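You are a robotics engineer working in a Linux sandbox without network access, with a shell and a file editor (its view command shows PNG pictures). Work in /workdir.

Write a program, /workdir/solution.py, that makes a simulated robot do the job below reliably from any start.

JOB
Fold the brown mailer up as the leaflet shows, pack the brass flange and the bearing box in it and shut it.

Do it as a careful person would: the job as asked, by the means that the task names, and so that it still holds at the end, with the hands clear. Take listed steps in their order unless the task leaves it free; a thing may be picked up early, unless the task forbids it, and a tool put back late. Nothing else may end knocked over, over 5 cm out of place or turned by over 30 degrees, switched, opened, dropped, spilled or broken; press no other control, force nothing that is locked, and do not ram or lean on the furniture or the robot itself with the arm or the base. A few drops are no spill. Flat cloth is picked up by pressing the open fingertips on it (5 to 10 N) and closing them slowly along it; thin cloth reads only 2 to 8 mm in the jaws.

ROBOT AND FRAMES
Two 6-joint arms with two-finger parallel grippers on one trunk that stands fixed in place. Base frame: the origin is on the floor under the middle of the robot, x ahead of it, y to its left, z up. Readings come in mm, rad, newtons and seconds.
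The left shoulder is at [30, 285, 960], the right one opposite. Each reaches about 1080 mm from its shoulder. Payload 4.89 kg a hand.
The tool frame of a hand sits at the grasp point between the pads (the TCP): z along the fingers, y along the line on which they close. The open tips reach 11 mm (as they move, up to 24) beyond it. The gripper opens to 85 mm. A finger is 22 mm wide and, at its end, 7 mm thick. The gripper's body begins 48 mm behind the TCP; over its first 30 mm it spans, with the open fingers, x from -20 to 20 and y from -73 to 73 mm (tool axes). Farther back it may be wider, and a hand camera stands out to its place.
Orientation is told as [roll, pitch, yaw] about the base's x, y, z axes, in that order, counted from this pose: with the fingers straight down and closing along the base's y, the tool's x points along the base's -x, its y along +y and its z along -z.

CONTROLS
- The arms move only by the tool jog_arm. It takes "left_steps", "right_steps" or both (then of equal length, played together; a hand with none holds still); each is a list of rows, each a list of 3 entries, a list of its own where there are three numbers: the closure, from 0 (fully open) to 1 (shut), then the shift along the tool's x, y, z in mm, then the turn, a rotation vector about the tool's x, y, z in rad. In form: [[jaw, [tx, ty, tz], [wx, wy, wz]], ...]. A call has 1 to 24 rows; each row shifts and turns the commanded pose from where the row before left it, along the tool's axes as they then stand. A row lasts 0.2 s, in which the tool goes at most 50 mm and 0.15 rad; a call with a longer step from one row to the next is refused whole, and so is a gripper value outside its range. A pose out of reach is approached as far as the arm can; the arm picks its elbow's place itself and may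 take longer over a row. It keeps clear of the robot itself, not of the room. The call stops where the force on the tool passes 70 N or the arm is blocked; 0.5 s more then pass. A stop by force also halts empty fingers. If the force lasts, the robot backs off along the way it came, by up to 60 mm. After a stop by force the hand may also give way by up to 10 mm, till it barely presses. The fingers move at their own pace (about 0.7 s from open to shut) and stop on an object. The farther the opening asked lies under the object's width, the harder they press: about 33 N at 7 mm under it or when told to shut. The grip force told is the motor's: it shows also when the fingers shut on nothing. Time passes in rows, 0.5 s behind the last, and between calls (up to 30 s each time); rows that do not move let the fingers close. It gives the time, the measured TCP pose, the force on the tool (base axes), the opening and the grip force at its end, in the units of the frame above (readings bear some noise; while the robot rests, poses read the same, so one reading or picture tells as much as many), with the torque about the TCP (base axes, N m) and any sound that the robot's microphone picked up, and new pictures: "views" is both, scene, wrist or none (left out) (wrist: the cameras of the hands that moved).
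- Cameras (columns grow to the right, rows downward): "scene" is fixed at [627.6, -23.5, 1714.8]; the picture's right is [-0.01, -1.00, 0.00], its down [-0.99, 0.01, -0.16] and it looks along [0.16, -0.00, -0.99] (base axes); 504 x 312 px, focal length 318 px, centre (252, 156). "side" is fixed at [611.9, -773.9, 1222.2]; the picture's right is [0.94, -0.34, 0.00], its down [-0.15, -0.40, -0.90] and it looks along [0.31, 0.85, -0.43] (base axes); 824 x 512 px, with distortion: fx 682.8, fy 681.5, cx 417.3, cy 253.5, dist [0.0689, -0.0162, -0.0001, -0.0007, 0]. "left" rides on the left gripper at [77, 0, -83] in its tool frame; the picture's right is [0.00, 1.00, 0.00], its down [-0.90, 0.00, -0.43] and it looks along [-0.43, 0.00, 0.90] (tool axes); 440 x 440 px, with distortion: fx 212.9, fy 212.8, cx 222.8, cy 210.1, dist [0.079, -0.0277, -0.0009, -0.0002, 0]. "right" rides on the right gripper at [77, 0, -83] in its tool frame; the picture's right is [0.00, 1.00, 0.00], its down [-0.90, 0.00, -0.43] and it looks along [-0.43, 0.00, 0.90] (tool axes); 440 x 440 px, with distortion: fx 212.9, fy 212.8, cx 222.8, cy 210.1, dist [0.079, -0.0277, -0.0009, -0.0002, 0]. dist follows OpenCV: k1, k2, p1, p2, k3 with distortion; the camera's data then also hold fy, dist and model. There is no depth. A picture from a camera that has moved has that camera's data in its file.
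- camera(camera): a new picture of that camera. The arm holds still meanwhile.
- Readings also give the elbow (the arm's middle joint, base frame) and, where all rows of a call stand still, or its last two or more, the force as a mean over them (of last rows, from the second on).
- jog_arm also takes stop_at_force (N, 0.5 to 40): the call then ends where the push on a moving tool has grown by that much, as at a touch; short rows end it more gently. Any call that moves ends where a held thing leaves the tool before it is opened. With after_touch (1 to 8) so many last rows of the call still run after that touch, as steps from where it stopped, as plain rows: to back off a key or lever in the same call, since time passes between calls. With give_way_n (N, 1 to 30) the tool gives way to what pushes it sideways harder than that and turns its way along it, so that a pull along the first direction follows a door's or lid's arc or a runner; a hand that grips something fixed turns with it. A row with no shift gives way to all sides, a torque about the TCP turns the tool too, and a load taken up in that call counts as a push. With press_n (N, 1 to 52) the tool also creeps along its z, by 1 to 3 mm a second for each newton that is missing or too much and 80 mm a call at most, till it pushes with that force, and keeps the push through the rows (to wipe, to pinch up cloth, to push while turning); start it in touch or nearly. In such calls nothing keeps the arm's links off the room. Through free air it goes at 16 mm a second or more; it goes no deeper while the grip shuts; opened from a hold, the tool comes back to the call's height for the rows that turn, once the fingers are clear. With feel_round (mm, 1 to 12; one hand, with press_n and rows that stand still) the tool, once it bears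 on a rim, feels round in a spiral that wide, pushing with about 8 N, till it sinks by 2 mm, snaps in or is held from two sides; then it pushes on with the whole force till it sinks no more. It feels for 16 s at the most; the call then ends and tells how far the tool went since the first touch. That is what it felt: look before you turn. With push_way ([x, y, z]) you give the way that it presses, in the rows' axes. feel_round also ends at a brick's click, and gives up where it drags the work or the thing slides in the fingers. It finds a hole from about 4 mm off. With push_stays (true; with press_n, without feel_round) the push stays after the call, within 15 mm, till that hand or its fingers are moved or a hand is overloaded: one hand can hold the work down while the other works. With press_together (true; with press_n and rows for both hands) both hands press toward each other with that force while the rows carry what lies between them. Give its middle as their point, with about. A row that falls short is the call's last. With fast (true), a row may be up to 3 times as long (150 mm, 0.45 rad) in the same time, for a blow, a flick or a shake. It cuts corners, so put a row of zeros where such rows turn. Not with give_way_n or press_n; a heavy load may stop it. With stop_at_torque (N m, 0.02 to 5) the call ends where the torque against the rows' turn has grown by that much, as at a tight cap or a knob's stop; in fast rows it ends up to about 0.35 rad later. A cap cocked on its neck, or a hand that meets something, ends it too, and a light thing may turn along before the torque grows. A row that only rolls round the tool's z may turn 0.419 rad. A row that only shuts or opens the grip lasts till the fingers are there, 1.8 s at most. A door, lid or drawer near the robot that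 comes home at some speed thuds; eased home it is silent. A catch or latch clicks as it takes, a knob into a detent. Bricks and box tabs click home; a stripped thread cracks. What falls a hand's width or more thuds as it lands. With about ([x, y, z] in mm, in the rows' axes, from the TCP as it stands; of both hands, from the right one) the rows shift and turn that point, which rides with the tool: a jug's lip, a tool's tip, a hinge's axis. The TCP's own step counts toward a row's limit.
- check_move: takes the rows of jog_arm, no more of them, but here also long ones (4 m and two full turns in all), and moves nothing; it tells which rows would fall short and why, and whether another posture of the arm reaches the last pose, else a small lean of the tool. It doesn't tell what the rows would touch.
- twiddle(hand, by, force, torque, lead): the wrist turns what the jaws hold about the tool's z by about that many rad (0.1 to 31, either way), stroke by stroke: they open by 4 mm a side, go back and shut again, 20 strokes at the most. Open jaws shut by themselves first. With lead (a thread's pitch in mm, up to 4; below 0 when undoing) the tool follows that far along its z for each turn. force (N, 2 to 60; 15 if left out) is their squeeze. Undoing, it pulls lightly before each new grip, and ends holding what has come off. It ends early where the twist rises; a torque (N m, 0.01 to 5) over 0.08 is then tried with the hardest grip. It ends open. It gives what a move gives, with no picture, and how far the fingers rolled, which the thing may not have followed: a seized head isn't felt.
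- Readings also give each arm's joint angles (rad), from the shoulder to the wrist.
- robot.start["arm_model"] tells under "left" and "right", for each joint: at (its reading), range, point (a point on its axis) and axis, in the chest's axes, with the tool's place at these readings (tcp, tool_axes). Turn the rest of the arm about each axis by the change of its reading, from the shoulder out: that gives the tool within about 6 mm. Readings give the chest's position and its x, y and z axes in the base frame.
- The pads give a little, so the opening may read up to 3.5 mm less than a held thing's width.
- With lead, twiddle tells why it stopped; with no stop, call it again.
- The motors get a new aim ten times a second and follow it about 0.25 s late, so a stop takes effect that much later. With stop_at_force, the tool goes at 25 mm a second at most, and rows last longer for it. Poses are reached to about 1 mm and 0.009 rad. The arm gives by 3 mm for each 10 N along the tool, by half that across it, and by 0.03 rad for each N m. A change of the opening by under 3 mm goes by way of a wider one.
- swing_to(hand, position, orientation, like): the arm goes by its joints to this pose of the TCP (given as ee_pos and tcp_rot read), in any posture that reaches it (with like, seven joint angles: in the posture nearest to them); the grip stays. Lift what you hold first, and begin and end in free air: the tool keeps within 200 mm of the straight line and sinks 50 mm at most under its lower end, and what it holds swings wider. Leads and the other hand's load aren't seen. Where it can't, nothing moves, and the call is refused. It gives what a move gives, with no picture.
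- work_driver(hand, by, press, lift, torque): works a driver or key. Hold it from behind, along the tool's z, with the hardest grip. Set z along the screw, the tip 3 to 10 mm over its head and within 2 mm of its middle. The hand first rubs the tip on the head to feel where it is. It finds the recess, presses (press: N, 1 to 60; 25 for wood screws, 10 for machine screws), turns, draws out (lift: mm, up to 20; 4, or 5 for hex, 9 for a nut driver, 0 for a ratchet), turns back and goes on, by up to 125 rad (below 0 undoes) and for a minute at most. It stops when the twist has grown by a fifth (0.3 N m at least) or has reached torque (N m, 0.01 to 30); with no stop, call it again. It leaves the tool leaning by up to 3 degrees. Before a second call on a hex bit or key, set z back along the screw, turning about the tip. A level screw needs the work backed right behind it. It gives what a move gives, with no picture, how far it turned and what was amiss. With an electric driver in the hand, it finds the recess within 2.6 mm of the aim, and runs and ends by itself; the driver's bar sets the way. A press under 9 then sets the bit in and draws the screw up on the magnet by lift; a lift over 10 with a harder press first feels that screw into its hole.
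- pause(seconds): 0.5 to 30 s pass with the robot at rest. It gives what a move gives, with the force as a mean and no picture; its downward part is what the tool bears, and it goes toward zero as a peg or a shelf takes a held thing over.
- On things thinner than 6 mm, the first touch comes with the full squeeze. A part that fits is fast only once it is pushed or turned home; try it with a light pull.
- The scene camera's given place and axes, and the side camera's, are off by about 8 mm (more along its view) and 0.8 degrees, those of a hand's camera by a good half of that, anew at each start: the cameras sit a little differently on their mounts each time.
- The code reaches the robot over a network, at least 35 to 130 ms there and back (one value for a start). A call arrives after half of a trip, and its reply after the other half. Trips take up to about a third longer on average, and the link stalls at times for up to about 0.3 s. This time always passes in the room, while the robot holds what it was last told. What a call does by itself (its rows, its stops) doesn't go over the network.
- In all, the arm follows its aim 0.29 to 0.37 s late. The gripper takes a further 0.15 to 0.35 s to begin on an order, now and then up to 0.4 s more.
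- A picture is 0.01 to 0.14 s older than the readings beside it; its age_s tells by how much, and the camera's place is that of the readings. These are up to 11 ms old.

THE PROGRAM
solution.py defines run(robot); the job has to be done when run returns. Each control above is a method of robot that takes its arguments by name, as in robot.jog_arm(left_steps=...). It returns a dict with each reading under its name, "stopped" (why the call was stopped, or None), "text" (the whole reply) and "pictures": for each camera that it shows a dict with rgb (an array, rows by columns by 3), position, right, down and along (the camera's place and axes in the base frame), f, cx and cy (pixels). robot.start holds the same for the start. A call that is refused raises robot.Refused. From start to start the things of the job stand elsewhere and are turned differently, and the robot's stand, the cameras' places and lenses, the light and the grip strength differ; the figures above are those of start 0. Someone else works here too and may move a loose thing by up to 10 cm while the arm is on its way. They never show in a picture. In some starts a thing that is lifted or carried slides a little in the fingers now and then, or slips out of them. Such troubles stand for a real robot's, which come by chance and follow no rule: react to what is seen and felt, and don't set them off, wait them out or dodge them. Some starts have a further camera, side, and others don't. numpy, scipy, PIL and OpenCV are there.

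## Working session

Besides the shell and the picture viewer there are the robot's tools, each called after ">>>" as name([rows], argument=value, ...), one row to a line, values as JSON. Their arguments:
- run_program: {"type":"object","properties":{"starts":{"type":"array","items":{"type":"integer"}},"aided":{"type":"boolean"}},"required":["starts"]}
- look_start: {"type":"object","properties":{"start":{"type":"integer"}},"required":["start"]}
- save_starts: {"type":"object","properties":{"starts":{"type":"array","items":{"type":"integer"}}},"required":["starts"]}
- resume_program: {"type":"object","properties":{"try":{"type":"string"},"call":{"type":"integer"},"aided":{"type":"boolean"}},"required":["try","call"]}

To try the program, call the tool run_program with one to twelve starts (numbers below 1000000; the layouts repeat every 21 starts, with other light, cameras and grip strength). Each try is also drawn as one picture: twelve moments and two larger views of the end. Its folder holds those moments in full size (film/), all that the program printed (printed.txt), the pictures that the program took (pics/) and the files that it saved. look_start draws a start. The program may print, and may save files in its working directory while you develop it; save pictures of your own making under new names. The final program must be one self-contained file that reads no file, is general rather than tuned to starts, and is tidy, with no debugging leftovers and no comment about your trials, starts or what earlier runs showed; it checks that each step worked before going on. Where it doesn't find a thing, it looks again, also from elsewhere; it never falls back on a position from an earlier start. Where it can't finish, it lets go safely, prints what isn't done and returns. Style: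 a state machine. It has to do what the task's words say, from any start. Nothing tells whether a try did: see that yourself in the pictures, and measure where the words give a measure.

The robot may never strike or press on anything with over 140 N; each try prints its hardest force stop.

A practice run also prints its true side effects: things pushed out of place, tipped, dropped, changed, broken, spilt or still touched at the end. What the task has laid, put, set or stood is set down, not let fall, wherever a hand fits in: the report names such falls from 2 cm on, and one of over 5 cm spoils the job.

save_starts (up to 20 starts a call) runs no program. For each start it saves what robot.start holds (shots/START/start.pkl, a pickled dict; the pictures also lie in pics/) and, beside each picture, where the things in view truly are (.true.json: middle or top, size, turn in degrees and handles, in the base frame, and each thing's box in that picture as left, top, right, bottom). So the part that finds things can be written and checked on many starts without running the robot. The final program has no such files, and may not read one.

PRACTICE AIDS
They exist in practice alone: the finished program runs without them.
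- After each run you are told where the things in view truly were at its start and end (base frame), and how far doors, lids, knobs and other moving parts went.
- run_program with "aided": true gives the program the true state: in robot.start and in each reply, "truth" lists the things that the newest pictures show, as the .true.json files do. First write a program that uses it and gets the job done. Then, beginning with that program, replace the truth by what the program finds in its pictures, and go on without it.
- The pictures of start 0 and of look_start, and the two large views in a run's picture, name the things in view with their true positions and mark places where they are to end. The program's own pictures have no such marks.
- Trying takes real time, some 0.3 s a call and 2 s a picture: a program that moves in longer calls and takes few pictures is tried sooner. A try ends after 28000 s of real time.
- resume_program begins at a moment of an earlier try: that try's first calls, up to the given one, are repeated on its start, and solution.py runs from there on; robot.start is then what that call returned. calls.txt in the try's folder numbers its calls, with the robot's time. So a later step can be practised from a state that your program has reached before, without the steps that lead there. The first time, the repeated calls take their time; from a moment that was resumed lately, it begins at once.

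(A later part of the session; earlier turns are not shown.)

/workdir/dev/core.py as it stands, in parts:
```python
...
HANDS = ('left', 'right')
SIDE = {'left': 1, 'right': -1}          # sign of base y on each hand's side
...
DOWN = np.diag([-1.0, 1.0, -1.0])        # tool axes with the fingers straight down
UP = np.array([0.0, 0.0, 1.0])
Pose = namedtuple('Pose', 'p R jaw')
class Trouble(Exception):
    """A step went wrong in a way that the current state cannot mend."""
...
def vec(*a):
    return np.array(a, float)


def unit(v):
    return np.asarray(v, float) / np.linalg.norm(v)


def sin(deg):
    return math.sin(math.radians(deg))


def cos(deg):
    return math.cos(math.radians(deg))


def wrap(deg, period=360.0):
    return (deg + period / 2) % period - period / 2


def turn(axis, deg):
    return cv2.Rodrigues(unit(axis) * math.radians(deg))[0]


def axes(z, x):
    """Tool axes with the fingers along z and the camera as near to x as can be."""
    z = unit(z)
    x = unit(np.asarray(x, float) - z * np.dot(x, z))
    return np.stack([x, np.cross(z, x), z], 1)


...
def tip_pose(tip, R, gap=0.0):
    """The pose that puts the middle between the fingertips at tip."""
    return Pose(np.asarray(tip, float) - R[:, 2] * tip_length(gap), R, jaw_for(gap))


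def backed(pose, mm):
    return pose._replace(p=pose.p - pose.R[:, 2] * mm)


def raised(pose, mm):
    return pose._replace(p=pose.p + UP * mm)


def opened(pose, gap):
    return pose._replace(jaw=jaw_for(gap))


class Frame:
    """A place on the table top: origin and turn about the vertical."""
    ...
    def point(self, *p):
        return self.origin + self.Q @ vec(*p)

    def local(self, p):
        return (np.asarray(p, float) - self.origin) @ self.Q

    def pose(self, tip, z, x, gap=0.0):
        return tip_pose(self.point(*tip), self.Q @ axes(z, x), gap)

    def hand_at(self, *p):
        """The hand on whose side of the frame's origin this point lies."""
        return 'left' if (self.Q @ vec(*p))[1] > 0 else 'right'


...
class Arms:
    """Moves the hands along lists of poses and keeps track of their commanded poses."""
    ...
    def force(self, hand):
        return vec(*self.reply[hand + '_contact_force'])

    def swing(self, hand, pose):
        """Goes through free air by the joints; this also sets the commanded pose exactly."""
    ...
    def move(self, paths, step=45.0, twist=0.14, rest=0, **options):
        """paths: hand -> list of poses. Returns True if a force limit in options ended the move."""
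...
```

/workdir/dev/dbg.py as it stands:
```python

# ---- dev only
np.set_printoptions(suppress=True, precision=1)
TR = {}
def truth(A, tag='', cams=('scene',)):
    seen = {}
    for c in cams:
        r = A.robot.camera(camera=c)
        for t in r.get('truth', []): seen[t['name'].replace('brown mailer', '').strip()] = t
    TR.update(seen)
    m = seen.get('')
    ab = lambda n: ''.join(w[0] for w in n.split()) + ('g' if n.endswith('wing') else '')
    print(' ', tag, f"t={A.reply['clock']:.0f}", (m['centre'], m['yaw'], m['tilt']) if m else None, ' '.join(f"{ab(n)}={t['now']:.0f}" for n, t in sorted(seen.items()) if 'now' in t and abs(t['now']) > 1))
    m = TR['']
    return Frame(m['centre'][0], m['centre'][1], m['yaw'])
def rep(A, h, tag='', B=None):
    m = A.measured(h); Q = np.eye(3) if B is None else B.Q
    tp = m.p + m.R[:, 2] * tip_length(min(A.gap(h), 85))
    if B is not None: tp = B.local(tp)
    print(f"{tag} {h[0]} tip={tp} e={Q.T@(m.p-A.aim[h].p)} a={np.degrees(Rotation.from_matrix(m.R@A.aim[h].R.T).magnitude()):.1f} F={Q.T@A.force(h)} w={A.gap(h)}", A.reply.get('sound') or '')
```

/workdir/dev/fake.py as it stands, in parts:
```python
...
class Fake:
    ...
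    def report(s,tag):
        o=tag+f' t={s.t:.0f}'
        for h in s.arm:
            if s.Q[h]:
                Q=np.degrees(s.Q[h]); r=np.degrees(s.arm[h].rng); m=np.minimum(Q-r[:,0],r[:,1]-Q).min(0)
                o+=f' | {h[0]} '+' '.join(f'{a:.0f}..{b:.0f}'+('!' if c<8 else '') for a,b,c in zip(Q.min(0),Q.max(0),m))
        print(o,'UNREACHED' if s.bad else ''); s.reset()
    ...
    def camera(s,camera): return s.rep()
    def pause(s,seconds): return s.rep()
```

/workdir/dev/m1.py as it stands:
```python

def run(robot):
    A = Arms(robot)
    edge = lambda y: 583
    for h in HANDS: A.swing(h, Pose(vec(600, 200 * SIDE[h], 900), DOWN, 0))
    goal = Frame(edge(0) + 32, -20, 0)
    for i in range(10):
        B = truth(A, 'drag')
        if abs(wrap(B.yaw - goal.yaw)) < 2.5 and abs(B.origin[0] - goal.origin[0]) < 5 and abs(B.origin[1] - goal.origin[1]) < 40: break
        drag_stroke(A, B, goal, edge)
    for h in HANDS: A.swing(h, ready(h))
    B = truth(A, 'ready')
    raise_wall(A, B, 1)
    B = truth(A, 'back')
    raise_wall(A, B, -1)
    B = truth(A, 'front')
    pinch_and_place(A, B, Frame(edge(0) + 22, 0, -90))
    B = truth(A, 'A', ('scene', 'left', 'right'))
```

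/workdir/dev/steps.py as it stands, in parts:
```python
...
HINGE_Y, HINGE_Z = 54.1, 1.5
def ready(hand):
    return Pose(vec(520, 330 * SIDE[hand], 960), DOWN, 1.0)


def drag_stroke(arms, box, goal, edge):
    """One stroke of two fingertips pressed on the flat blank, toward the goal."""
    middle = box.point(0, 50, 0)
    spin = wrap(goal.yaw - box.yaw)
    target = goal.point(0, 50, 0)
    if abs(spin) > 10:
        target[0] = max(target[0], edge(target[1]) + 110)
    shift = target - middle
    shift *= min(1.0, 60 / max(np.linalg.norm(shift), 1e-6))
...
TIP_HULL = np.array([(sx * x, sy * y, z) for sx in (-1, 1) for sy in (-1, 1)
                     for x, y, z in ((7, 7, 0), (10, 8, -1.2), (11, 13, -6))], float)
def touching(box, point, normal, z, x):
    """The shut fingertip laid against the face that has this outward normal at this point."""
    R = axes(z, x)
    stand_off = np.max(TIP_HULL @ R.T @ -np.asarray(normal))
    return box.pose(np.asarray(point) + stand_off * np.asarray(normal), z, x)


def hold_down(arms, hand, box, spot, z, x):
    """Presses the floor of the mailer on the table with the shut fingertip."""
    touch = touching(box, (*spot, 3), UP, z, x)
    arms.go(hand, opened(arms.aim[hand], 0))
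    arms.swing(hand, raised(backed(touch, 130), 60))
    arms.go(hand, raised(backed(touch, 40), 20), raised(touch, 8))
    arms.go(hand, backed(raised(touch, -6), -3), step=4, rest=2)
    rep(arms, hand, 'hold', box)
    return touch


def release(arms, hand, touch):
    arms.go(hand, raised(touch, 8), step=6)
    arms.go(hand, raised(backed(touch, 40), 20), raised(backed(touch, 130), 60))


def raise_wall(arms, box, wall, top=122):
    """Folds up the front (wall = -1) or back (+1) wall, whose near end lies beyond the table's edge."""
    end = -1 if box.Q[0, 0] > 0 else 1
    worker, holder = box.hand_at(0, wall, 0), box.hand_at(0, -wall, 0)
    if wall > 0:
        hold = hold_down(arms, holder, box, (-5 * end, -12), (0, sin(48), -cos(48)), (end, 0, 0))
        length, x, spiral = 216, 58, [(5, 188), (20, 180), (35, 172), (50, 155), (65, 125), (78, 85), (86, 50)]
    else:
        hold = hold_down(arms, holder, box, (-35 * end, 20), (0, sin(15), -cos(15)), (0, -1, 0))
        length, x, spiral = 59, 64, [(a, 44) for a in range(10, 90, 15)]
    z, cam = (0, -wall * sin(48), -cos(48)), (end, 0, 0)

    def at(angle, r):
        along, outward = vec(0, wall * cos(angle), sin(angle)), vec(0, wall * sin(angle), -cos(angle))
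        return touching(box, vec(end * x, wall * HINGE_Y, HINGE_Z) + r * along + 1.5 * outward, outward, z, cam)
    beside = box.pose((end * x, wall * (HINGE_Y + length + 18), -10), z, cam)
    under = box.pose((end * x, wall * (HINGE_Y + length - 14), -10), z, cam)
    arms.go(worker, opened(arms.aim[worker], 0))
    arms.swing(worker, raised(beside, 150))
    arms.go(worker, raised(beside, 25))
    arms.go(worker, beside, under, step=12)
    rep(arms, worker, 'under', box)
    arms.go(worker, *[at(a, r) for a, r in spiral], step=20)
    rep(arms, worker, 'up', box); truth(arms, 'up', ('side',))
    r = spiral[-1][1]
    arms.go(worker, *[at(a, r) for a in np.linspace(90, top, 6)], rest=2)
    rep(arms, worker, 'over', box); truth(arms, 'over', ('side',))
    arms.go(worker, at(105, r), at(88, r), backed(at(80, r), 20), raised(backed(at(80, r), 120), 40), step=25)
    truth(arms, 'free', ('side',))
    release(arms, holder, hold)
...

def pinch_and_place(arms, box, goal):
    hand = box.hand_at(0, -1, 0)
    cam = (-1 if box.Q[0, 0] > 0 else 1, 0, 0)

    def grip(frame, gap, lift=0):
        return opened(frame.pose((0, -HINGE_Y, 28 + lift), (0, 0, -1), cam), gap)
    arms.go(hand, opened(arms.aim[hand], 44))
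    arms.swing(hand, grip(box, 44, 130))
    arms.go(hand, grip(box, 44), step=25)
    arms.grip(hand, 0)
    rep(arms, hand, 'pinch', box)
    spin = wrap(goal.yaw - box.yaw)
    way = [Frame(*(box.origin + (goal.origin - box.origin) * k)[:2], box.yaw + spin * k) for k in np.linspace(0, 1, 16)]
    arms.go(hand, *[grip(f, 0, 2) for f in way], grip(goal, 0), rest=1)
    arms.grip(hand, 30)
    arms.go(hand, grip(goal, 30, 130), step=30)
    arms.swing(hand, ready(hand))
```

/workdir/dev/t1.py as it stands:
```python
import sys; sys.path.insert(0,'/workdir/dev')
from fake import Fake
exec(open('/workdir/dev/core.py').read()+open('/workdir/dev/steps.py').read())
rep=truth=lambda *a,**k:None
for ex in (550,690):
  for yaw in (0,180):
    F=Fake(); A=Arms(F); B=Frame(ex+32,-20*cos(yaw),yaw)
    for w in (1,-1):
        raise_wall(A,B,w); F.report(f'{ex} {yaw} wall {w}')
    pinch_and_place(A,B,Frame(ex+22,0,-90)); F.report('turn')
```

```bash
cd /workdir && cat > dev/x1.py <<'EOF'

def run(robot):
    A = Arms(robot)
    for h in HANDS: A.swing(h, Pose(vec(700, 150 * SIDE[h], 860), DOWN, 0))
    B = truth(A)
    sgn = 1
    def stroke(B, kind, amount, speed, depth, gap=0, lean=(0, 0), r=100):
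        c = B.point(0, 10, 0)
        R = {h: axes((lean[0], -lean[1] * SIDE[h], -1), (-1, 0, 0)) for h in HANDS}
        base = wrap(B.yaw + 90, 180)
        low = {h: np.max(TIP_HULL @ R[h].T @ -UP) for h in HANDS}
        def at(k, z):
            o = {}
            for h in HANDS:
                if kind == 't': p = c + turn(UP, base) @ vec(0, r * SIDE[h] + amount * (k - 0.25), 0)
                elif kind == 'x': p = c + turn(UP, base) @ vec(amount * (k - 0.25), r * SIDE[h], 0)
                else: p = c + turn(UP, base + amount * (k - 0.25)) @ vec(0, r * SIDE[h], 0)
                o[h] = tip_pose(p + UP * (z + 3 + low[h]), R[h], gap)
            return o
        def go(L, **k): A.move({h: [o[h] for o in L] for h in HANDS}, **k)
        go([at(0, 30), at(0, 10)], rest=1); go([at(0, -depth)], step=6)
        dist = abs(amount) * (math.radians(r) if kind == 'r' else 1)
        n = max(2, round(dist / speed / 0.2))
        go([at(k, -depth) for k in np.linspace(0, 1, n + 1)[1:]])
        F = [A.force(h) for h in HANDS]
        go([at(1, 12), at(1, 30)])
        r_ = robot.camera(camera='side')
        m = [t for t in r_['truth'] if t['name'] == 'brown mailer'][0]
        N = Frame(m['centre'][0], m['centre'][1], m['yaw'])
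        d = turn(UP, -base) @ (N.point(0, 10, 0) - c)
        got = {'t': d[1], 'x': d[0], 'r': wrap(N.yaw - B.yaw)}[kind]
        print(kind, f'v={speed} depth={depth} gap={gap} lean={lean} r={r} gain={got / amount:.2f}', d[:2], wrap(N.yaw - B.yaw), F[0], F[1])
        return N
    for kw in [dict(speed=40, depth=4), dict(speed=12, depth=4), dict(speed=150, depth=4), dict(speed=40, depth=2), dict(speed=40, depth=10),
               dict(speed=40, depth=4, gap=40), dict(speed=40, depth=4, lean=(0, 0.3)), dict(speed=40, depth=4, lean=(0.25, 0.25))]:
        B = stroke(B, 'x', 50 * sgn, **kw); sgn = -sgn
    for kw in [dict(speed=40, depth=4, r=115), dict(speed=40, depth=4, r=180), dict(speed=12, depth=4, r=115), dict(speed=150, depth=4, r=115), dict(speed=40, depth=10, r=115), dict(speed=40, depth=4, r=115, lean=(0.25, 0.25))]:
        B = stroke(B, 'r', 30 * sgn, **kw); sgn = -sgn
EOF
cat dev/core.py dev/dbg.py dev/steps.py dev/x1.py > solution.py
```

```text
(no output)
```

>>> run_program(starts=[8], aided=true)

```text
start 8: the program ran to its end; ended at 98 s after 74 calls; force stops 0; side effects: none; picture: runs/012_start8/film.png
truly, at the start (base frame, mm): brown mailer middle [761.0, -11.0, 741.0], turned -74.0 degrees; brass flange middle [670.0, -281.0, 748.0], turned 34.0 degrees; brown mailer inside top [765.0, -9.0, 743.0], turned -74.0 degrees; bearing box middle [901.0, 258.0, 749.0], turned 98.0 degrees; brown mailer left inner wall middle [710.0, 165.0, 741.0], turned to 0.0 degrees (shut 90.0, open 0.0); brown mailer left wall top middle [719.0, 134.0, 741.0], turned to 0.0 degrees (shut 90.0, open 0.0); brown mailer left outer wall middle [728.0, 103.0, 741.0], turned to -0.0 degrees (shut 90.0, open 0.0); brown mailer left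 front ear middle [652.0, 70.0, 741.0], turned to -0.0 degrees (shut 90.0, open 0.0); brown mailer left back ear middle [810.0, 117.0, 741.0], turned to 0.0 degrees (shut 90.0, open 0.0); brown mailer front wall middle [682.0, -34.0, 741.0], turned to 0.0 degrees (shut 90.0, open 0.0); brown mailer left lid wing middle [893.0, 131.0, 741.0], turned to 0.0 degrees (shut 90.0, open 0.0); brown mailer right front ear middle [713.0, -138.0, 741.0], turned to -0.0 degrees (shut 90.0, open 0.0); brown mailer back wall middle [842.0, 13.0, 741.0], turned to -0.0 degrees (shut 90.0, open 0.0); brown mailer right inner wall middle [813.0, -186.0, 741.0], turned to 0.0 degrees (shut 90.0, open 0.0); brown mailer right wall top middle [804.0, -155.0, 741.0], turned to 0.0 degrees (shut 90.0, open 0.0); brown mailer right outer wall middle [795.0, -124.0, 741.0], turned to -0.0 degrees (shut 90.0, open 0.0)
truly, at the end (base frame, mm): brown mailer middle [785.0, -15.0, 742.0], turned -72.0 degrees; brass flange middle [670.0, -281.0, 748.0], turned 34.0 degrees; brown mailer inside top [789.0, -13.0, 743.0], turned -72.0 degrees; bearing box middle [901.0, 258.0, 749.0], turned 98.0 degrees; brown mailer left outer wall middle [749.0, 98.0, 741.0], turned to -0.0 degrees (shut 90.0, open 0.0); brown mailer right outer wall middle [822.0, -127.0, 742.0], turned to 0.0 degrees (shut 90.0, open 0.0); brown mailer left wall top middle [739.0, 129.0, 742.0], turned to 1.0 degrees (shut 90.0, open 0.0); brown mailer right wall top middle [832.0, -158.0, 742.0], turned to 0.8 degrees (shut 90.0, open 0.0); brown mailer left inner wall middle [729.0, 160.0, 742.0], turned to 0.2 degrees (shut 90.0, open 0.0); brown mailer left back ear middle [830.0, 114.0, 742.0], turned to 0.2 degrees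 (shut 90.0, open 0.0); brown mailer right front ear middle [741.0, -143.0, 742.0], turned to 0.2 degrees (shut 90.0, open 0.0); brown mailer right inner wall middle [842.0, -189.0, 742.0], turned to 0.1 degrees (shut 90.0, open 0.0); brown mailer right back ear middle [897.0, -93.0, 742.0], turned to 0.2 degrees (shut 90.0, open 0.0); brown mailer left front ear middle [674.0, 63.0, 742.0], turned to 0.2 degrees (shut 90.0, open 0.0); brown mailer front wall middle [706.0, -40.0, 742.0], turned to 0.2 degrees (shut 90.0, open 0.0); brown mailer back wall middle [865.0, 11.0, 741.0], turned to -0.0 degrees (shut 90.0, open 0.0)
truly, parts that move: brown mailer left inner wall turns from 90 (shut) to 0 (open) degrees: 0 at the start, 0 to 0.2 on the way, 0.2 at the end; brown mailer left wall top turns from 90 (shut) to 0 (open) degrees: 0 at the start, -0.2 to 1.2 on the way, 1 at the end; brown mailer left outer wall turns from 90 (shut) to 0 (open) degrees: -0 at the start, -0.1 to -0 on the way, -0 at the end; brown mailer left front ear turns from 90 (shut) to 0 (open) degrees: -0 at the start, -0 to 0.2 on the way, 0.2 at the end; brown mailer left back ear turns from 90 (shut) to 0 (open) degrees: 0 at the start, 0 to 0.2 on the way, 0.2 at the end; brown mailer front wall turns from 90 (shut) to 0 (open) degrees: 0 at the start, 0 to 0.3 on the way, 0.2 at the end; brown mailer left lid wing turns from 90 (shut) to 0 (open) degrees: 0 at the start, 0 to 0.1 on the way, 0.1 at the end; brown mailer right front ear turns from 90 (shut) to 0 (open) degrees: -0 at the start, -0 to 0.2 on the way, 0.2 at the end
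   t=3 ([761.0, -11.0, 741.0], -74.0, 0) 
x v=40 depth=4 gap=0 lean=(0, 0) r=100 gain=0.73 [36.4 -0. ] 0.0 [-4.  -1.4  8.9] [-4.4 -1.   9.1]
x v=12 depth=4 gap=0 lean=(0, 0) r=100 gain=0.68 [-33.8  -1.6] 1.0 [3.5 1.3 7.9] [2.1 0.2 5.3]
x v=150 depth=4 gap=0 lean=(0, 0) r=100 gain=0.69 [34.5 -0.4] -2.0 [-5.8 -1.  10.6] [-3.7 -1.7  7. ]
x v=40 depth=2 gap=0 lean=(0, 0) r=100 gain=0.67 [-33.5  -1.2] 1.0 [2.9 1.1 5.7] [2.8 0.2 3.8]
x v=40 depth=10 gap=0 lean=(0, 0) r=100 gain=0.87 [43.4 -1. ] 0.0 [-9.9 -2.3 22.1] [-9.1 -2.7 17.5]
x v=40 depth=4 gap=40 lean=(0, 0) r=100 gain=0.68 [-33.9   1.4] 0.0 [1.5 0.6 5.4] [ 1.3 -0.5  3.6]
x v=40 depth=4 gap=0 lean=(0, 0.3) r=100 gain=0.73 [36.7  0.9] 0.0 [-3.3  0.   6.7] [-4.5 -2.   6.5]
x v=40 depth=4 gap=0 lean=(0.25, 0.25) r=100 gain=0.80 [-39.8  -1.2] -1.0 [2.  4.  7.5] [3.2 0.6 6.5]
r v=40 depth=4 gap=0 lean=(0, 0) r=115 gain=0.50 [ 2.  -0.1] 15.0 [3.7 0.  7.9] [-3.5 -3.8  9.1]
r v=40 depth=4 gap=0 lean=(0, 0) r=180 gain=0.60 [ 1.7 -3.2] -18.0 [-3.8 -0.2  8.5] [3.7 1.2 6.1]
r v=12 depth=4 gap=0 lean=(0, 0) r=115 gain=0.50 [5.5 1.3] 15.0 [2.8 2.6 9.9] [-4.7 -2.6  9.8]
r v=150 depth=4 gap=0 lean=(0, 0) r=115 gain=0.37 [-0.2  0.3] -11.0 [-2.7 -2.   7.1] [3.9 2.3 7.8]
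r v=40 depth=10 gap=0 lean=(0, 0) r=115 gain=0.60 [ 2.5 -0.9] 18.0 [ 5.8  6.2 18.5] [-7.5 -5.5 18.3]
r v=40 depth=4 gap=0 lean=(0.25, 0.25) r=115 gain=0.53 [-2.1 -5.2] -16.0 [-4.9  0.  10.6] [3.2 0.6 6.7]
```

```bash
cd /workdir
python3 - <<'EOF'
s=open('/workdir/dev/steps.py').read()
a=s.index('def drag_stroke'); b=s.index('TIP_HULL')
s=s[:a]+'''OUTLINE = [(0, -113), (85, -113), (109, -109.5), (134.5, -95.5), (134.5, -55.5), (154, -55.5), (211, -48.5), (211, 48.5),
           (154, 55.5), (134.5, 55.5), (134.5, 95.5), (109, 109.5), (78, 114), (106, 129), (126, 160), (126, 195), (77, 213),
           (75, 250), (57, 270), (0, 270)]
OUTLINE = np.array(OUTLINE + [(-x, y) for x, y in OUTLINE[::-1]], np.float32)
PRESS_SPOTS = np.array([(x, y, 0) for x in range(-190, 191, 10) for y in range(-90, 251, 10)
                        if cv2.pointPolygonTest(OUTLINE, (x, y), True) >= 22], float)
MIDDLE = vec(0, 50, 0)


def in_reach(hand, tips, z):
    wrists = np.asarray(tips) - 290 * unit(z)
    return np.hypot(wrists[..., 0] - 60, wrists[..., 1] - 420 * SIDE[hand]) < 880


def plan_drag(box, shift, spin, edge, lean):
    """Fingertip paths, as far apart as can be, that shift and turn the blank so. The fingers slip, so they go farther."""
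    ks = np.linspace(-0.5, 0.5, 7)
    tips = np.stack([box.point(*MIDDLE) + shift * (0.5 + k / 0.8)
                     + (PRESS_SPOTS - MIDDLE) @ turn(UP, box.yaw + spin * (0.5 + k / 0.6)).T for k in ks], 1)
    on_table = (tips[..., 0] > edge + 20).all(1)
    left, right = (tips[on_table & in_reach(h, tips, lean[h]).all(1)] for h in HANDS)
    if not len(left) or not len(right):
        return 0, None
    between = left[:, None, [0, -1]] - right[None, :, [0, -1]]
    span = np.linalg.norm(between[:, :, 0], axis=-1)
    span[(between[..., 1] < np.maximum(130, 0.9 * np.abs(between[..., 0]))).any(-1)] = 0
    i, j = np.unravel_index(np.argmax(span), span.shape)
    return span[i, j], {'left': left[i], 'right': right[j]}


def drag_stroke(arms, box, goal, edge):
    """One stroke of two fingertips pressed on the flat blank, toward the goal."""
    spin = wrap(goal.yaw - box.yaw)
    target = goal.point(*MIDDLE)
    if abs(spin) > 12:
        target[0] = max(target[0], edge + 105)
    shift = target - box.point(*MIDDLE)
    shift *= min(1.0, 90 / max(np.linalg.norm(shift), 1e-6))
    spin = float(np.clip(spin, -36, 36))
    lean = {h: vec(0.3, -0.2 * SIDE[h], -1) for h in HANDS}
    for share, least in ((1, 260), (0.6, 240), (0.3, 200), (0, 130)):
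        span, path = plan_drag(box, shift, spin * share, edge, lean)
        if span >= least:
            break
    else:
        raise Trouble('the blank is out of reach')
    print('drag', shift, spin * share, span, box.local(path['left'][3]), box.local(path['right'][3]))

    def run(points, **options):
        arms.move({h: [tip_pose(path[h][k] + UP * z, axes(lean[h], (-1, 0, 0))) for k, z in points] for h in HANDS},
                  **options)
    run([(0, 80), (0, 16)])
    run([(0, -3)], step=7)
    run([(k, -3) for k in range(1, 7)], step=20)
    run([(-1, 16), (-1, 80)])


'''+s[b:]
s=s.replace("backed(raised(touch, -6), -3), step=4","backed(raised(touch, -9), -4), step=5")
s=s.replace("""    arms.go(worker, beside, under, step=12)
""","""    if arms.go(worker, beside, step=5, stop_at_force=12):
        raise Trouble('the finger met the table')
    arms.go(worker, under, step=12)
""")
open('/workdir/dev/steps.py','w').write(s)
m=open('/workdir/dev/m1.py').read()
m=m.replace("drag_stroke(A, B, goal, edge)\n","drag_stroke(A, B, goal, 583)\n    else: return\n")
open('/workdir/dev/m1.py','w').write(m)
EOF
cat dev/core.py dev/dbg.py dev/steps.py dev/m1.py > solution.py
```

```text
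(no output)
```

>>> run_program(starts=[8], aided=true)

```text
start 8: the program ran to its end; ended at 134 s after 87 calls; force stops 0; side effects: none; picture: runs/013_start8/film.png
truly, at the start (base frame, mm): brown mailer middle [761.0, -11.0, 741.0], turned -74.0 degrees; brass flange middle [670.0, -281.0, 748.0], turned 34.0 degrees; brown mailer inside top [765.0, -9.0, 743.0], turned -74.0 degrees; bearing box middle [901.0, 258.0, 749.0], turned 98.0 degrees; brown mailer left inner wall middle [710.0, 165.0, 741.0], turned to 0.0 degrees (shut 90.0, open 0.0); brown mailer left wall top middle [719.0, 134.0, 741.0], turned to 0.0 degrees (shut 90.0, open 0.0); brown mailer left outer wall middle [728.0, 103.0, 741.0], turned to -0.0 degrees (shut 90.0, open 0.0); brown mailer left front ear middle [652.0, 70.0, 741.0], turned to -0.0 degrees (shut 90.0, open 0.0); brown mailer left back ear middle [810.0, 117.0, 741.0], turned to 0.0 degrees (shut 90.0, open 0.0); brown mailer front wall middle [682.0, -34.0, 741.0], turned to 0.0 degrees (shut 90.0, open 0.0); brown mailer left lid wing middle [893.0, 131.0, 741.0], turned to 0.0 degrees (shut 90.0, open 0.0); brown mailer right front ear middle [713.0, -138.0, 741.0], turned to -0.0 degrees (shut 90.0, open 0.0); brown mailer back wall middle [842.0, 13.0, 741.0], turned to -0.0 degrees (shut 90.0, open 0.0); brown mailer right inner wall middle [813.0, -186.0, 741.0], turned to 0.0 degrees (shut 90.0, open 0.0); brown mailer right wall top middle [804.0, -155.0, 741.0], turned to 0.0 degrees (shut 90.0, open 0.0); brown mailer right outer wall middle [795.0, -124.0, 741.0], turned to -0.0 degrees (shut 90.0, open 0.0)
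truly, at the end (base frame, mm): brown mailer middle [621.0, -32.0, 742.0], turned -3.0 degrees; brass flange middle [670.0, -281.0, 748.0], turned 34.0 degrees; brown mailer inside top [621.0, -28.0, 743.0], turned -3.0 degrees; bearing box middle [901.0, 258.0, 749.0], turned 98.0 degrees; brown mailer tuck flap middle [630.0, 185.0, 805.0], turned to 54.5 degrees (shut 90.0, open 0.0); brown mailer left lid wing middle [529.0, 134.0, 761.0], turned to 0.2 degrees (shut 90.0, open 0.0); brown mailer lid middle [628.0, 130.0, 760.0], turned to 21.4 degrees (shut 90.0, open 0.0); brown mailer left front ear middle [509.0, -102.0, 761.0], turned to 0.7 degrees (shut 90.0, open 0.0); brown mailer front wall middle [617.0, -108.0, 761.0], turned to 42.8 degrees (shut 90.0, open 0.0); brown mailer left back ear middle [516.0, 55.0, 742.0], turned to 0.4 degrees (shut 90.0, open 0.0); brown mailer right lid wing middle [726.0, 126.0, 761.0], turned to 0.3 degrees (shut 90.0, open 0.0); brown mailer right front ear middle [726.0, -112.0, 761.0], turned to 0.5 degrees (shut 90.0, open 0.0); brown mailer back wall middle [624.0, 51.0, 742.0], turned to -0.2 degrees (shut 90.0, open 0.0); brown mailer left outer wall middle [503.0, -27.0, 741.0], turned to -0.3 degrees (shut 90.0, open 0.0); brown mailer left wall top middle [470.0, -25.0, 741.0], turned to -0.0 degrees (shut 90.0, open 0.0); brown mailer left inner wall middle [438.0, -24.0, 741.0], turned to -0.0 degrees (shut 90.0, open 0.0)
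truly, parts that move: brown mailer left inner wall turns from 90 (shut) to 0 (open) degrees: 0 at the start, 0 to 0 on the way, -0 at the end; brown mailer left wall top turns from 90 (shut) to 0 (open) degrees: 0 at the start, -0.1 to 0 on the way, -0 at the end; brown mailer left outer wall turns from 90 (shut) to 0 (open) degrees: -0 at the start, -0.7 to 0.1 on the way, -0.3 at the end; brown mailer left front ear turns from 90 (shut) to 0 (open) degrees: -0 at the start, -0 to 0.7 on the way, 0.7 at the end; brown mailer left back ear turns from 90 (shut) to 0 (open) degrees: 0 at the start, 0 to 0.4 on the way, 0.4 at the end; brown mailer front wall turns from 90 (shut) to 0 (open) degrees: 0 at the start, 0 to 104.8 on the way, 42.8 at the end; brown mailer left lid wing turns from 90 (shut) to 0 (open) degrees: 0 at the start, -0.1 to 0.2 on the way, 0.2 at the end; brown mailer right front ear turns from 90 (shut) to 0 (open) degrees: -0 at the start, -0 to 1.3 on the way, 0.5 at the end
  drag t=3 ([761.0, -11.0, 741.0], -74.0, 0) 
drag [-87.8  19.7   0. ] 36.0 349.99999999999994 [-156.9  103.3    0. ] [174.3  -9.9   0. ]
  drag t=13 ([700.0, -8.0, 742.0], -25.0, 0) 
drag [-33.1  -7.3   0. ] 25.0 358.4689665786984 [-103.4  214.4    0. ] [104.7 -77.5   0. ]
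  drag t=21 ([691.0, -11.0, 742.0], 7.0, 0) rfe=1
drag [-69.9  -8.6   0. ] -7.0 344.8187929913333 [-33.6 240.2   0. ] [ 46.1 -95.3   0. ]
  drag t=27 ([627.0, -19.0, 742.0], 2.0, 0) 
drag [-10.3  -1.    0. ] -2.0 344.81879299133345 [-11.8 239.8   0. ] [ 82.4 -91.9   0. ]
  drag t=34 ([621.0, -19.0, 742.0], 1.0, 0) 
drag [-5.1 -1.   0. ] -1.0 344.81879299133334 [-10.9 239.6   0. ] [ 86.2 -91.2   0. ]
  drag t=40 ([620.0, -19.0, 741.0], 0.0, 0) 
drag [-5. -1.  0.] 0.0 344.81879299133334 [-12.5 239.5   0. ] [ 87.5 -90.5   0. ]
  drag t=46 ([615.0, -21.0, 742.0], 1.0, 0) 
  ready t=50 ([615.0, -21.0, 742.0], 1.0, 0) 
hold r tip=[  5.  -10.2   6.4] e=[ 0.  -1.3  9.3] a=0.5 F=[-4.9 -3.3 20.9] w=0.0 
under l tip=[-58.5 263.1  -7.4] e=[-0.6  7.   2.6] a=0.4 F=[-3.4 20.6  4.9] w=0.0 
up l tip=[-58.6  63.1  53. ] e=[-0.6 -1.1  2.1] a=0.2 F=[-0.1 -0.4  0.4] w=0.0 
  up t=68 ([621.0, -40.0, 741.0], 3.0, 0) l=22 tf=60
over l tip=[-58.7  30.5  46.2] e=[-0.8  0.6  0.9] a=0.3 F=[ 1.   0.5 -0.5] w=0.0 
  over t=70 ([621.0, -40.0, 741.0], 3.0, 0) l=22
  free t=73 ([621.0, -40.0, 741.0], 3.0, 0) l=21 tf=54
  back t=81 ([619.0, -39.0, 742.0], 3.0, 0) l=21 tf=54
hold l tip=[33.7 19.8  4.6] e=[-1.3 -1.3 12.7] a=0.2 F=[-9.8  5.2 28.5] w=0.0 
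under r tip=[ -65.3 -103.7  -10.3] e=[-1.2 -4.5 -0.2] a=0.5 F=[-12.8 -17.7   2.2] w=0.0 
up r tip=[-61.6 -67.   45.3] e=[ 2.4 -2.1  0.7] a=0.4 F=[ 0.4 -3.6  1. ] w=0.0 
  up t=100 ([624.0, -32.0, 741.0], -1.0, 0) fw=68 l=21
over r tip=[-63.2 -34.6  41.6] e=[ 0.8 -1.5  1.4] a=0.3 F=[ 0.6 -3.1  2.8] w=0.0 
  over t=102 ([624.0, -32.0, 741.0], -1.0, 0) fw=105 l=21
  free t=105 ([623.0, -32.0, 741.0], -1.0, 0) fw=53 l=21
  front t=114 ([622.0, -33.0, 741.0], -2.0, 0) fw=53 l=21 tf=54
pinch r tip=[ -2.8 -52.1  25.3] e=[-2.7  2.1 -2.7] a=0.3 F=[ 0.5 -0.6 -0.5] w=0.1 
  A t=134 ([621.0, -32.0, 742.0], -3.0, 0) fw=43 l=21 tf=54
```

```bash
cd /workdir && sed -n 28,42p runs/013_start8/calls.txt | cut -c1-150
cat > dev/x2.py <<'EOF'

def run(robot):
    A = Arms(robot); arms = A
    box = truth(A)
    wall, end = -1, -1
    hold = hold_down(A, 'left', box, (5, 24), (0, -sin(25), -cos(25)), (-1, 0, 0))
    worker = 'right'; x = 64
    z, cam = (0.15, sin(48), -cos(48)), (end, 0, 0)
    def at(angle, r=44):
        along, outward = vec(0, wall * cos(angle), sin(angle)), vec(0, wall * sin(angle), -cos(angle))
        return touching(box, vec(end * x, wall * HINGE_Y, HINGE_Z) + r * along + 1.5 * outward, outward, z, cam)
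    beside = box.pose((end * x, wall * (HINGE_Y + 59 + 18), -34), z, cam)
    under = box.pose((end * x, wall * (HINGE_Y + 59 - 16), -34), z, cam)
    arms.swing(worker, raised(beside, 170)); arms.go(worker, raised(beside, 50))
    if arms.go(worker, beside, step=5, stop_at_force=12): return
    arms.go(worker, under, step=12); rep(A, worker, 'under', box)
    def ang():
        r = robot.camera(camera='side')
        return [t['now'] for t in r['truth'] if t['name'] == 'brown mailer front wall']
    arms.go(worker, at(0), at(15), at(30), step=12)
    lo = 30
    for top, wait in ((60, 0), (60, 20), (90, 0), (90, 0), (90, 20), (120, 0), (120, 5), (120, 30), (145, 0), (145, 10), (165, 0), (165, 10)):
        arms.go(worker, *[at(a) for a in np.arange(lo, top + 1, 7.5)], at(top), rest=3)
        F0 = A.force(worker); a0 = ang()
        if wait: A.reply = robot.pause(seconds=wait)
        F1 = A.force(worker)
        lo = 20 if top < 100 else 40
        arms.go(worker, *[at(a) for a in np.arange(top, lo - 1, -10)], rest=1)
        a1 = ang(); robot.pause(seconds=5)
        print(top, wait, 'held', a0, np.linalg.norm(F0).round(1), np.linalg.norm(F1).round(1), 'free', a1, ang())
    robot.pause(seconds=30); print(ang()); truth(A)
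EOF
cat dev/core.py dev/dbg.py dev/steps.py dev/x2.py > solution.py
```

```text
28 39.9 s camera
29 41.2 s jog_arm
30 42.6 s jog_arm
31 44.6 s jog_arm
32 46.0 s jog_arm
33 46.1 s camera
34 47.9 s swing_to
35 49.5 s swing_to
36 49.7 s camera
37 50.6 s jog_arm
38 52.5 s swing_to
39 54.3 s jog_arm
40 56.3 s jog_arm
41 57.3 s jog_arm
42 59.1 s swing_to
```

>>> resume_program(try="013_start8", call=35, aided=true)

```text
start 8: the program ran to its end; ended at 347 s after 91 calls; force stops 0; side effects: sp mailer is still touched; picture: runs/014_start8/film.png
truly, at the start (base frame, mm): brown mailer middle [761.0, -11.0, 741.0], turned -74.0 degrees; brass flange middle [670.0, -281.0, 748.0], turned 34.0 degrees; brown mailer inside top [765.0, -9.0, 743.0], turned -74.0 degrees; bearing box middle [901.0, 258.0, 749.0], turned 98.0 degrees; brown mailer left inner wall middle [710.0, 165.0, 741.0], turned to 0.0 degrees (shut 90.0, open 0.0); brown mailer left wall top middle [719.0, 134.0, 741.0], turned to 0.0 degrees (shut 90.0, open 0.0); brown mailer left outer wall middle [728.0, 103.0, 741.0], turned to -0.0 degrees (shut 90.0, open 0.0); brown mailer left front ear middle [652.0, 70.0, 741.0], turned to -0.0 degrees (shut 90.0, open 0.0); brown mailer left back ear middle [810.0, 117.0, 741.0], turned to 0.0 degrees (shut 90.0, open 0.0); brown mailer front wall middle [682.0, -34.0, 741.0], turned to 0.0 degrees (shut 90.0, open 0.0); brown mailer left lid wing middle [893.0, 131.0, 741.0], turned to 0.0 degrees (shut 90.0, open 0.0); brown mailer right front ear middle [713.0, -138.0, 741.0], turned to -0.0 degrees (shut 90.0, open 0.0); brown mailer back wall middle [842.0, 13.0, 741.0], turned to -0.0 degrees (shut 90.0, open 0.0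); brown mailer right inner wall middle [813.0, -186.0, 741.0], turned to 0.0 degrees (shut 90.0, open 0.0); brown mailer right wall top middle [804.0, -155.0, 741.0], turned to 0.0 degrees (shut 90.0, open 0.0); brown mailer right outer wall middle [795.0, -124.0, 741.0], turned to -0.0 degrees (shut 90.0, open 0.0)
truly, at the end (base frame, mm): brown mailer middle [617.0, -21.0, 741.0], turned -1.0 degrees; brass flange middle [670.0, -281.0, 748.0], turned 34.0 degrees; brown mailer inside top [617.0, -17.0, 743.0], turned -1.0 degrees; bearing box middle [901.0, 258.0, 749.0], turned 98.0 degrees; brown mailer back wall middle [618.0, 63.0, 742.0], turned to 0.1 degrees (shut 90.0, open 0.0); brown mailer left front ear middle [510.0, -83.0, 770.0], turned to -26.5 degrees (shut 90.0, open 0.0); brown mailer front wall middle [616.0, -74.0, 771.0], turned to 90.9 degrees (shut 90.0, open 0.0); brown mailer right back ear middle [727.0, 59.0, 742.0], turned to 0.1 degrees (shut 90.0, open 0.0); brown mailer right outer wall middle [735.0, -23.0, 742.0], turned to 0.0 degrees (shut 90.0, open 0.0); brown mailer left back ear middle [510.0, 63.0, 742.0], turned to 0.3 degrees (shut 90.0, open 0.0); brown mailer left outer wall middle [499.0, -19.0, 741.0], turned to -0.5 degrees (shut 90.0, open 0.0); brown mailer lid middle [620.0, 145.0, 742.0], turned to -0.2 degrees (shut 90.0, open 0.0); brown mailer right front ear middle [722.0, -87.0, 770.0], turned to -26.5 degrees (shut 90.0, open 0.0); brown mailer left wall top middle [466.0, -18.0, 741.0], turned to -0.1 degrees (shut 90.0, open 0.0); brown mailer right wall top middle [768.0, -23.0, 742.0], turned to -0.2 degrees (shut 90.0, open 0.0); brown mailer right lid wing middle [718.0, 143.0, 742.0], turned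 to 0.1 degrees (shut 90.0, open 0.0)
truly, parts that move: brown mailer left inner wall turns from 90 (shut) to 0 (open) degrees: 0 at the start, -0.1 to 0 on the way, -0.1 at the end; brown mailer left wall top turns from 90 (shut) to 0 (open) degrees: 0 at the start, -0.1 to 0 on the way, -0.1 at the end; brown mailer left outer wall turns from 90 (shut) to 0 (open) degrees: -0 at the start, -0.5 to 0.1 on the way, -0.5 at the end; brown mailer left front ear turns from 90 (shut) to 0 (open) degrees: -0 at the start, -49.9 to 0.7 on the way, -26.5 at the end; brown mailer left back ear turns from 90 (shut) to 0 (open) degrees: 0 at the start, 0 to 0.4 on the way, 0.3 at the end; brown mailer front wall turns from 90 (shut) to 0 (open) degrees: 0 at the start, 0 to 152.3 on the way, 90.9 at the end; brown mailer left lid wing turns from 90 (shut) to 0 (open) degrees: 0 at the start, -0.1 to 0.2 on the way, 0.2 at the end; brown mailer right front ear turns from 90 (shut) to 0 (open) degrees: -0 at the start, -49.9 to 1.3 on the way, -26.5 at the end
   t=50 ([615.0, -21.0, 742.0], 1.0, 0) 
hold l tip=[ 5.  22.9  2.8] e=[-0.   0.6  9.4] a=0.2 F=[-6.9  3.7 20.4] w=0.0 
under r tip=[-64.1 -97.  -33.6] e=[-0.1  0.1  0.5] a=0.2 F=[-0.  -0.2  0.6] w=0.3 
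60 0 held [51.6] 5.6 5.6 free [25.0] [25.0]
60 20 held [56.1] 4.5 3.4 free [31.5] [31.5]
90 0 held [86.9] 3.5 3.5 free [44.1] [44.1]
90 0 held [86.7] 4.0 4.0 free [46.8] [46.8]
90 20 held [86.8] 2.8 2.1 free [49.7] [49.7]
120 0 held [116.3] 3.4 3.4 free [60.7] [60.7]
120 5 held [116.0] 3.7 3.2 free [67.5] [67.5]
120 30 held [115.7] 2.9 2.4 free [68.6] [68.6]
145 0 held [137.1] 5.8 5.8 free [76.1] [76.1]
145 10 held [136.8] 5.0 5.4 free [81.3] [81.3]
165 0 held [148.7] 15.8 15.8 free [85.3] [85.3]
165 10 held [150.5] 13.0 9.0 free [91.0] [91.0]
[90.9]
   t=311 ([617.0, -21.0, 741.0], -1.0, 0) fw=91 lfe=-26 rfe=-26
```

```bash
cd /workdir
python3 - <<'EOF'
s=open('/workdir/dev/steps.py').read()
s=s.replace("spin * (0.5 + k / 0.6)","spin * (0.5 + k / 0.78)").replace("np.clip(spin, -36, 36)","np.clip(spin, -46, 46)")
a=s.index('def hold_down'); b=s.index('def pinch_and_place')
s=s[:a]+'''def hold_down(arms, hand, box, spot, z, x):
    """Presses the floor of the mailer on the table with the shut fingertip."""
    touch = touching(box, (*spot, 3), UP, z, x)
    arms.go(hand, opened(arms.aim[hand], 0))
    arms.swing(hand, raised(backed(touch, 130), 60))
    arms.go(hand, raised(backed(touch, 40), 20), raised(touch, 8))
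    arms.go(hand, backed(raised(touch, -9), -2), step=5, rest=1)
    aside = arms.force(hand) * (1, 1, 0)
    arms.go(hand, arms.aim[hand]._replace(p=arms.aim[hand].p + 0.2 * aside), rest=1)
    rep(arms, hand, 'hold', box)
    return touch


def release(arms, hand, touch):
    arms.go(hand, raised(touch, 8), step=6)
    arms.go(hand, raised(backed(touch, 40), 20), raised(backed(touch, 130), 60))


def raise_wall(arms, box, wall, top=150):
    """Folds up the front (wall = -1) or back (+1) wall, whose near end lies beyond the table's edge."""
    end = -1 if box.Q[0, 0] > 0 else 1
    worker, holder = box.hand_at(0, wall, 0), box.hand_at(0, -wall, 0)
    if wall > 0:
        hold = hold_down(arms, holder, box, (-5 * end, -36), (0, sin(50), -cos(50)), (end, 0, 0))
        length, x = 216, 60
        spiral = [(0, 196), (8, 188), (20, 180), (35, 172), (50, 155), (65, 125), (78, 85), (86, 50)]
    else:
        hold = hold_down(arms, holder, box, (-35 * end, 26), (0, sin(8), -cos(8)), (0, -1, 0))
        length, x, spiral = 59, 64, [(a, 44) for a in range(0, 90, 15)]
    z, cam = (-0.15 * end, -wall * sin(48), -cos(48)), (end, 0, 0)

    def at(angle, r):
        along, outward = vec(0, wall * cos(angle), sin(angle)), vec(0, wall * sin(angle), -cos(angle))
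        return touching(box, vec(end * x, wall * HINGE_Y, HINGE_Z) + r * along + 1.5 * outward, outward, z, cam)
    beside = box.pose((end * x, wall * (HINGE_Y + length + 18), -36), z, cam)
    under = box.pose((end * x, wall * (HINGE_Y + spiral[0][1]), -36), z, cam)
    arms.go(worker, opened(arms.aim[worker], 0))
    arms.swing(worker, raised(beside, 180))
    arms.go(worker, raised(beside, 52))
    if arms.go(worker, beside, step=5, stop_at_force=12):
        raise Trouble('the finger met the table')
    arms.go(worker, under, step=20)
    rep(arms, worker, 'under', box)
    arms.go(worker, *[at(a, r) for a, r in spiral], step=20)
    rep(arms, worker, 'up', box); truth(arms, 'up', ('side',))
    r = spiral[-1][1]
    arms.go(worker, *[at(a, r) for a in np.linspace(90, top, 9)], rest=2)
    arms.reply = arms.robot.pause(seconds=6)
    rep(arms, worker, 'over', box); truth(arms, 'over', ('side',))
    arms.go(worker, *[at(a, r) for a in np.linspace(top, 70, 7)], backed(at(70, r), 30), raised(backed(at(70, r), 130), 20), step=25)
    truth(arms, 'free', ('side',))
    release(arms, holder, hold)
    for h in (worker, holder):
        arms.swing(h, ready(h))


'''+s[b:]+'''

EAR_X = 84.8


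def fold_ears(arms, box, end, top=146):
    """Folds in the two ears at one end (end = sign of X)."""
    worker, holder = box.hand_at(end, 0, 0), box.hand_at(-end, 0, 0)
    hold = hold_down(arms, holder, box, (-10 * end, -3), (end * sin(20), sin(5), -cos(20)), (0, -1, 0))
    z, cam = (-end * sin(55), 0, -cos(55)), (0, -1, 0)
    arms.go(worker, opened(arms.aim[worker], 0))
    for wall in (1, -1):
        def at(angle):
            along, outward = vec(end * cos(angle), -wall * sin(angle), 0), vec(end * sin(angle), wall * cos(angle), 0)
            return touching(box, vec(end * EAR_X, wall * (HINGE_Y + 2), 22) + 31 * along + 1.5 * outward, outward, z, cam)
        first = at(-30)
        outside = first._replace(p=first.p + box.Q @ vec(end * 55, wall * 5, 8))
        if wall > 0:
            arms.swing(worker, raised(backed(outside, 40), 110))
        arms.go(worker, backed(outside, 30), outside, first, step=30)
        arms.go(worker, *[at(a) for a in np.linspace(-30, top, 15)[1:]], rest=2)
        arms.reply = arms.robot.pause(seconds=5)
        rep(arms, worker, 'ear', box); truth(arms, 'over', ('side',))
        arms.go(worker, *[at(a) for a in np.linspace(top, 65, 6)], backed(at(65), 75), step=30)
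        truth(arms, 'free', ('side',))
    arms.go(worker, raised(arms.aim[worker], 100))
    release(arms, holder, hold)
    for h in (worker, holder):
        arms.swing(h, ready(h))
'''
open('/workdir/dev/steps.py','w').write(s)
EOF
cat > dev/m2.py <<'EOF'

def run(robot):
    A = Arms(robot)
    B = truth(A, 'ready')
    raise_wall(A, B, 1)
    B = truth(A, 'back')
    raise_wall(A, B, -1)
    B = truth(A, 'front')
    if TR['front wall']['now'] < 70: return
    pinch_and_place(A, B, Frame(583 + 22, 0, -90))
    B = truth(A, 'A', ('scene', 'side'))
    fold_ears(A, B, 1)
    B = truth(A, 'A', ('scene', 'side'))
    fold_ears(A, B, -1)
    B = truth(A, 'A', ('scene', 'side'))
EOF
cat >> dev/t1.py <<'EOF'
    fold_ears(A,Frame(ex+22,0,-90),1); F.report('ears')
EOF
python3 dev/t1.py | cut -c1-140; cat dev/core.py dev/dbg.py dev/steps.py dev/m2.py > solution.py
```

```text
550 0 wall 1 t=33 | l -24..13 0..40 106..137 113..190 41..90 -27..26 | r -8..3 0..43 102..118 103..162 40..90 -12..5 
550 0 wall -1 t=63 | l -6..30 0..46 72..117 102..126 90..97 -6..120 | r -15..7 0..46 117..138 118..188 41..90 -14..19 
turn t=77 | r -6..30 0..34 95..117 118..137 90..90 -6..120 
ears t=112 | l -6..20 0..38 109..117 118..160 72..90 -6..23 | r -16..0 0..44 103..136 114..163 35..90 -26..0 
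550 180 wall 1 t=33 | l -8..13 0..43 106..118 113..162 40..90 -12..13 | r -24..13 0..40 102..137 103..190 41..90 -27..26 
550 180 wall -1 t=63 | l -15..7 0..46 117..138 118..188 41..90 -14..19 | r -6..30 0..46 72..117 102..126 90..97 -6..120 
turn t=77 | l -6..30 0..34 95..117 118..137 90..90 -6..120 
ears t=112 | l -6..20 0..38 109..117 118..160 72..90 -6..23 | r -16..0 0..44 103..136 114..163 35..90 -26..0 
690 0 wall 1 t=33 | l -18..13 0..47 104..117 113..173 41..90 -18..23 | r -6..2 0..53 90..117 103..146 40..90 -10..4 
690 0 wall -1 t=63 | l -6..25 0..60 40..117 89..118 90..97 -6..115 | r -11..5 0..50 108..117 118..171 41..90 -7..17 
turn t=77 | r -6..25 0..47 71..117 109..126 90..90 -6..115 
ears t=112 | l -6..16 0..48 86..117 118..146 72..90 -6..19 | r -12..0 0..56 76..117 106..149 35..90 -20..0 
690 180 wall 1 t=33 | l -6..13 0..53 90..117 113..146 40..90 -10..13 | r -18..10 0..47 102..117 103..173 41..90 -18..23 
690 180 wall -1 t=63 | l -11..5 0..50 108..117 118..171 41..90 -7..17 | r -6..25 0..60 40..117 89..118 90..97 -6..115 
turn t=77 | l -6..25 0..47 71..117 109..126 90..90 -6..115 
ears t=112 | l -6..16 0..48 86..117 118..146 72..90 -6..19 | r -12..0 0..56 76..117 106..149 35..90 -20..0 
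```

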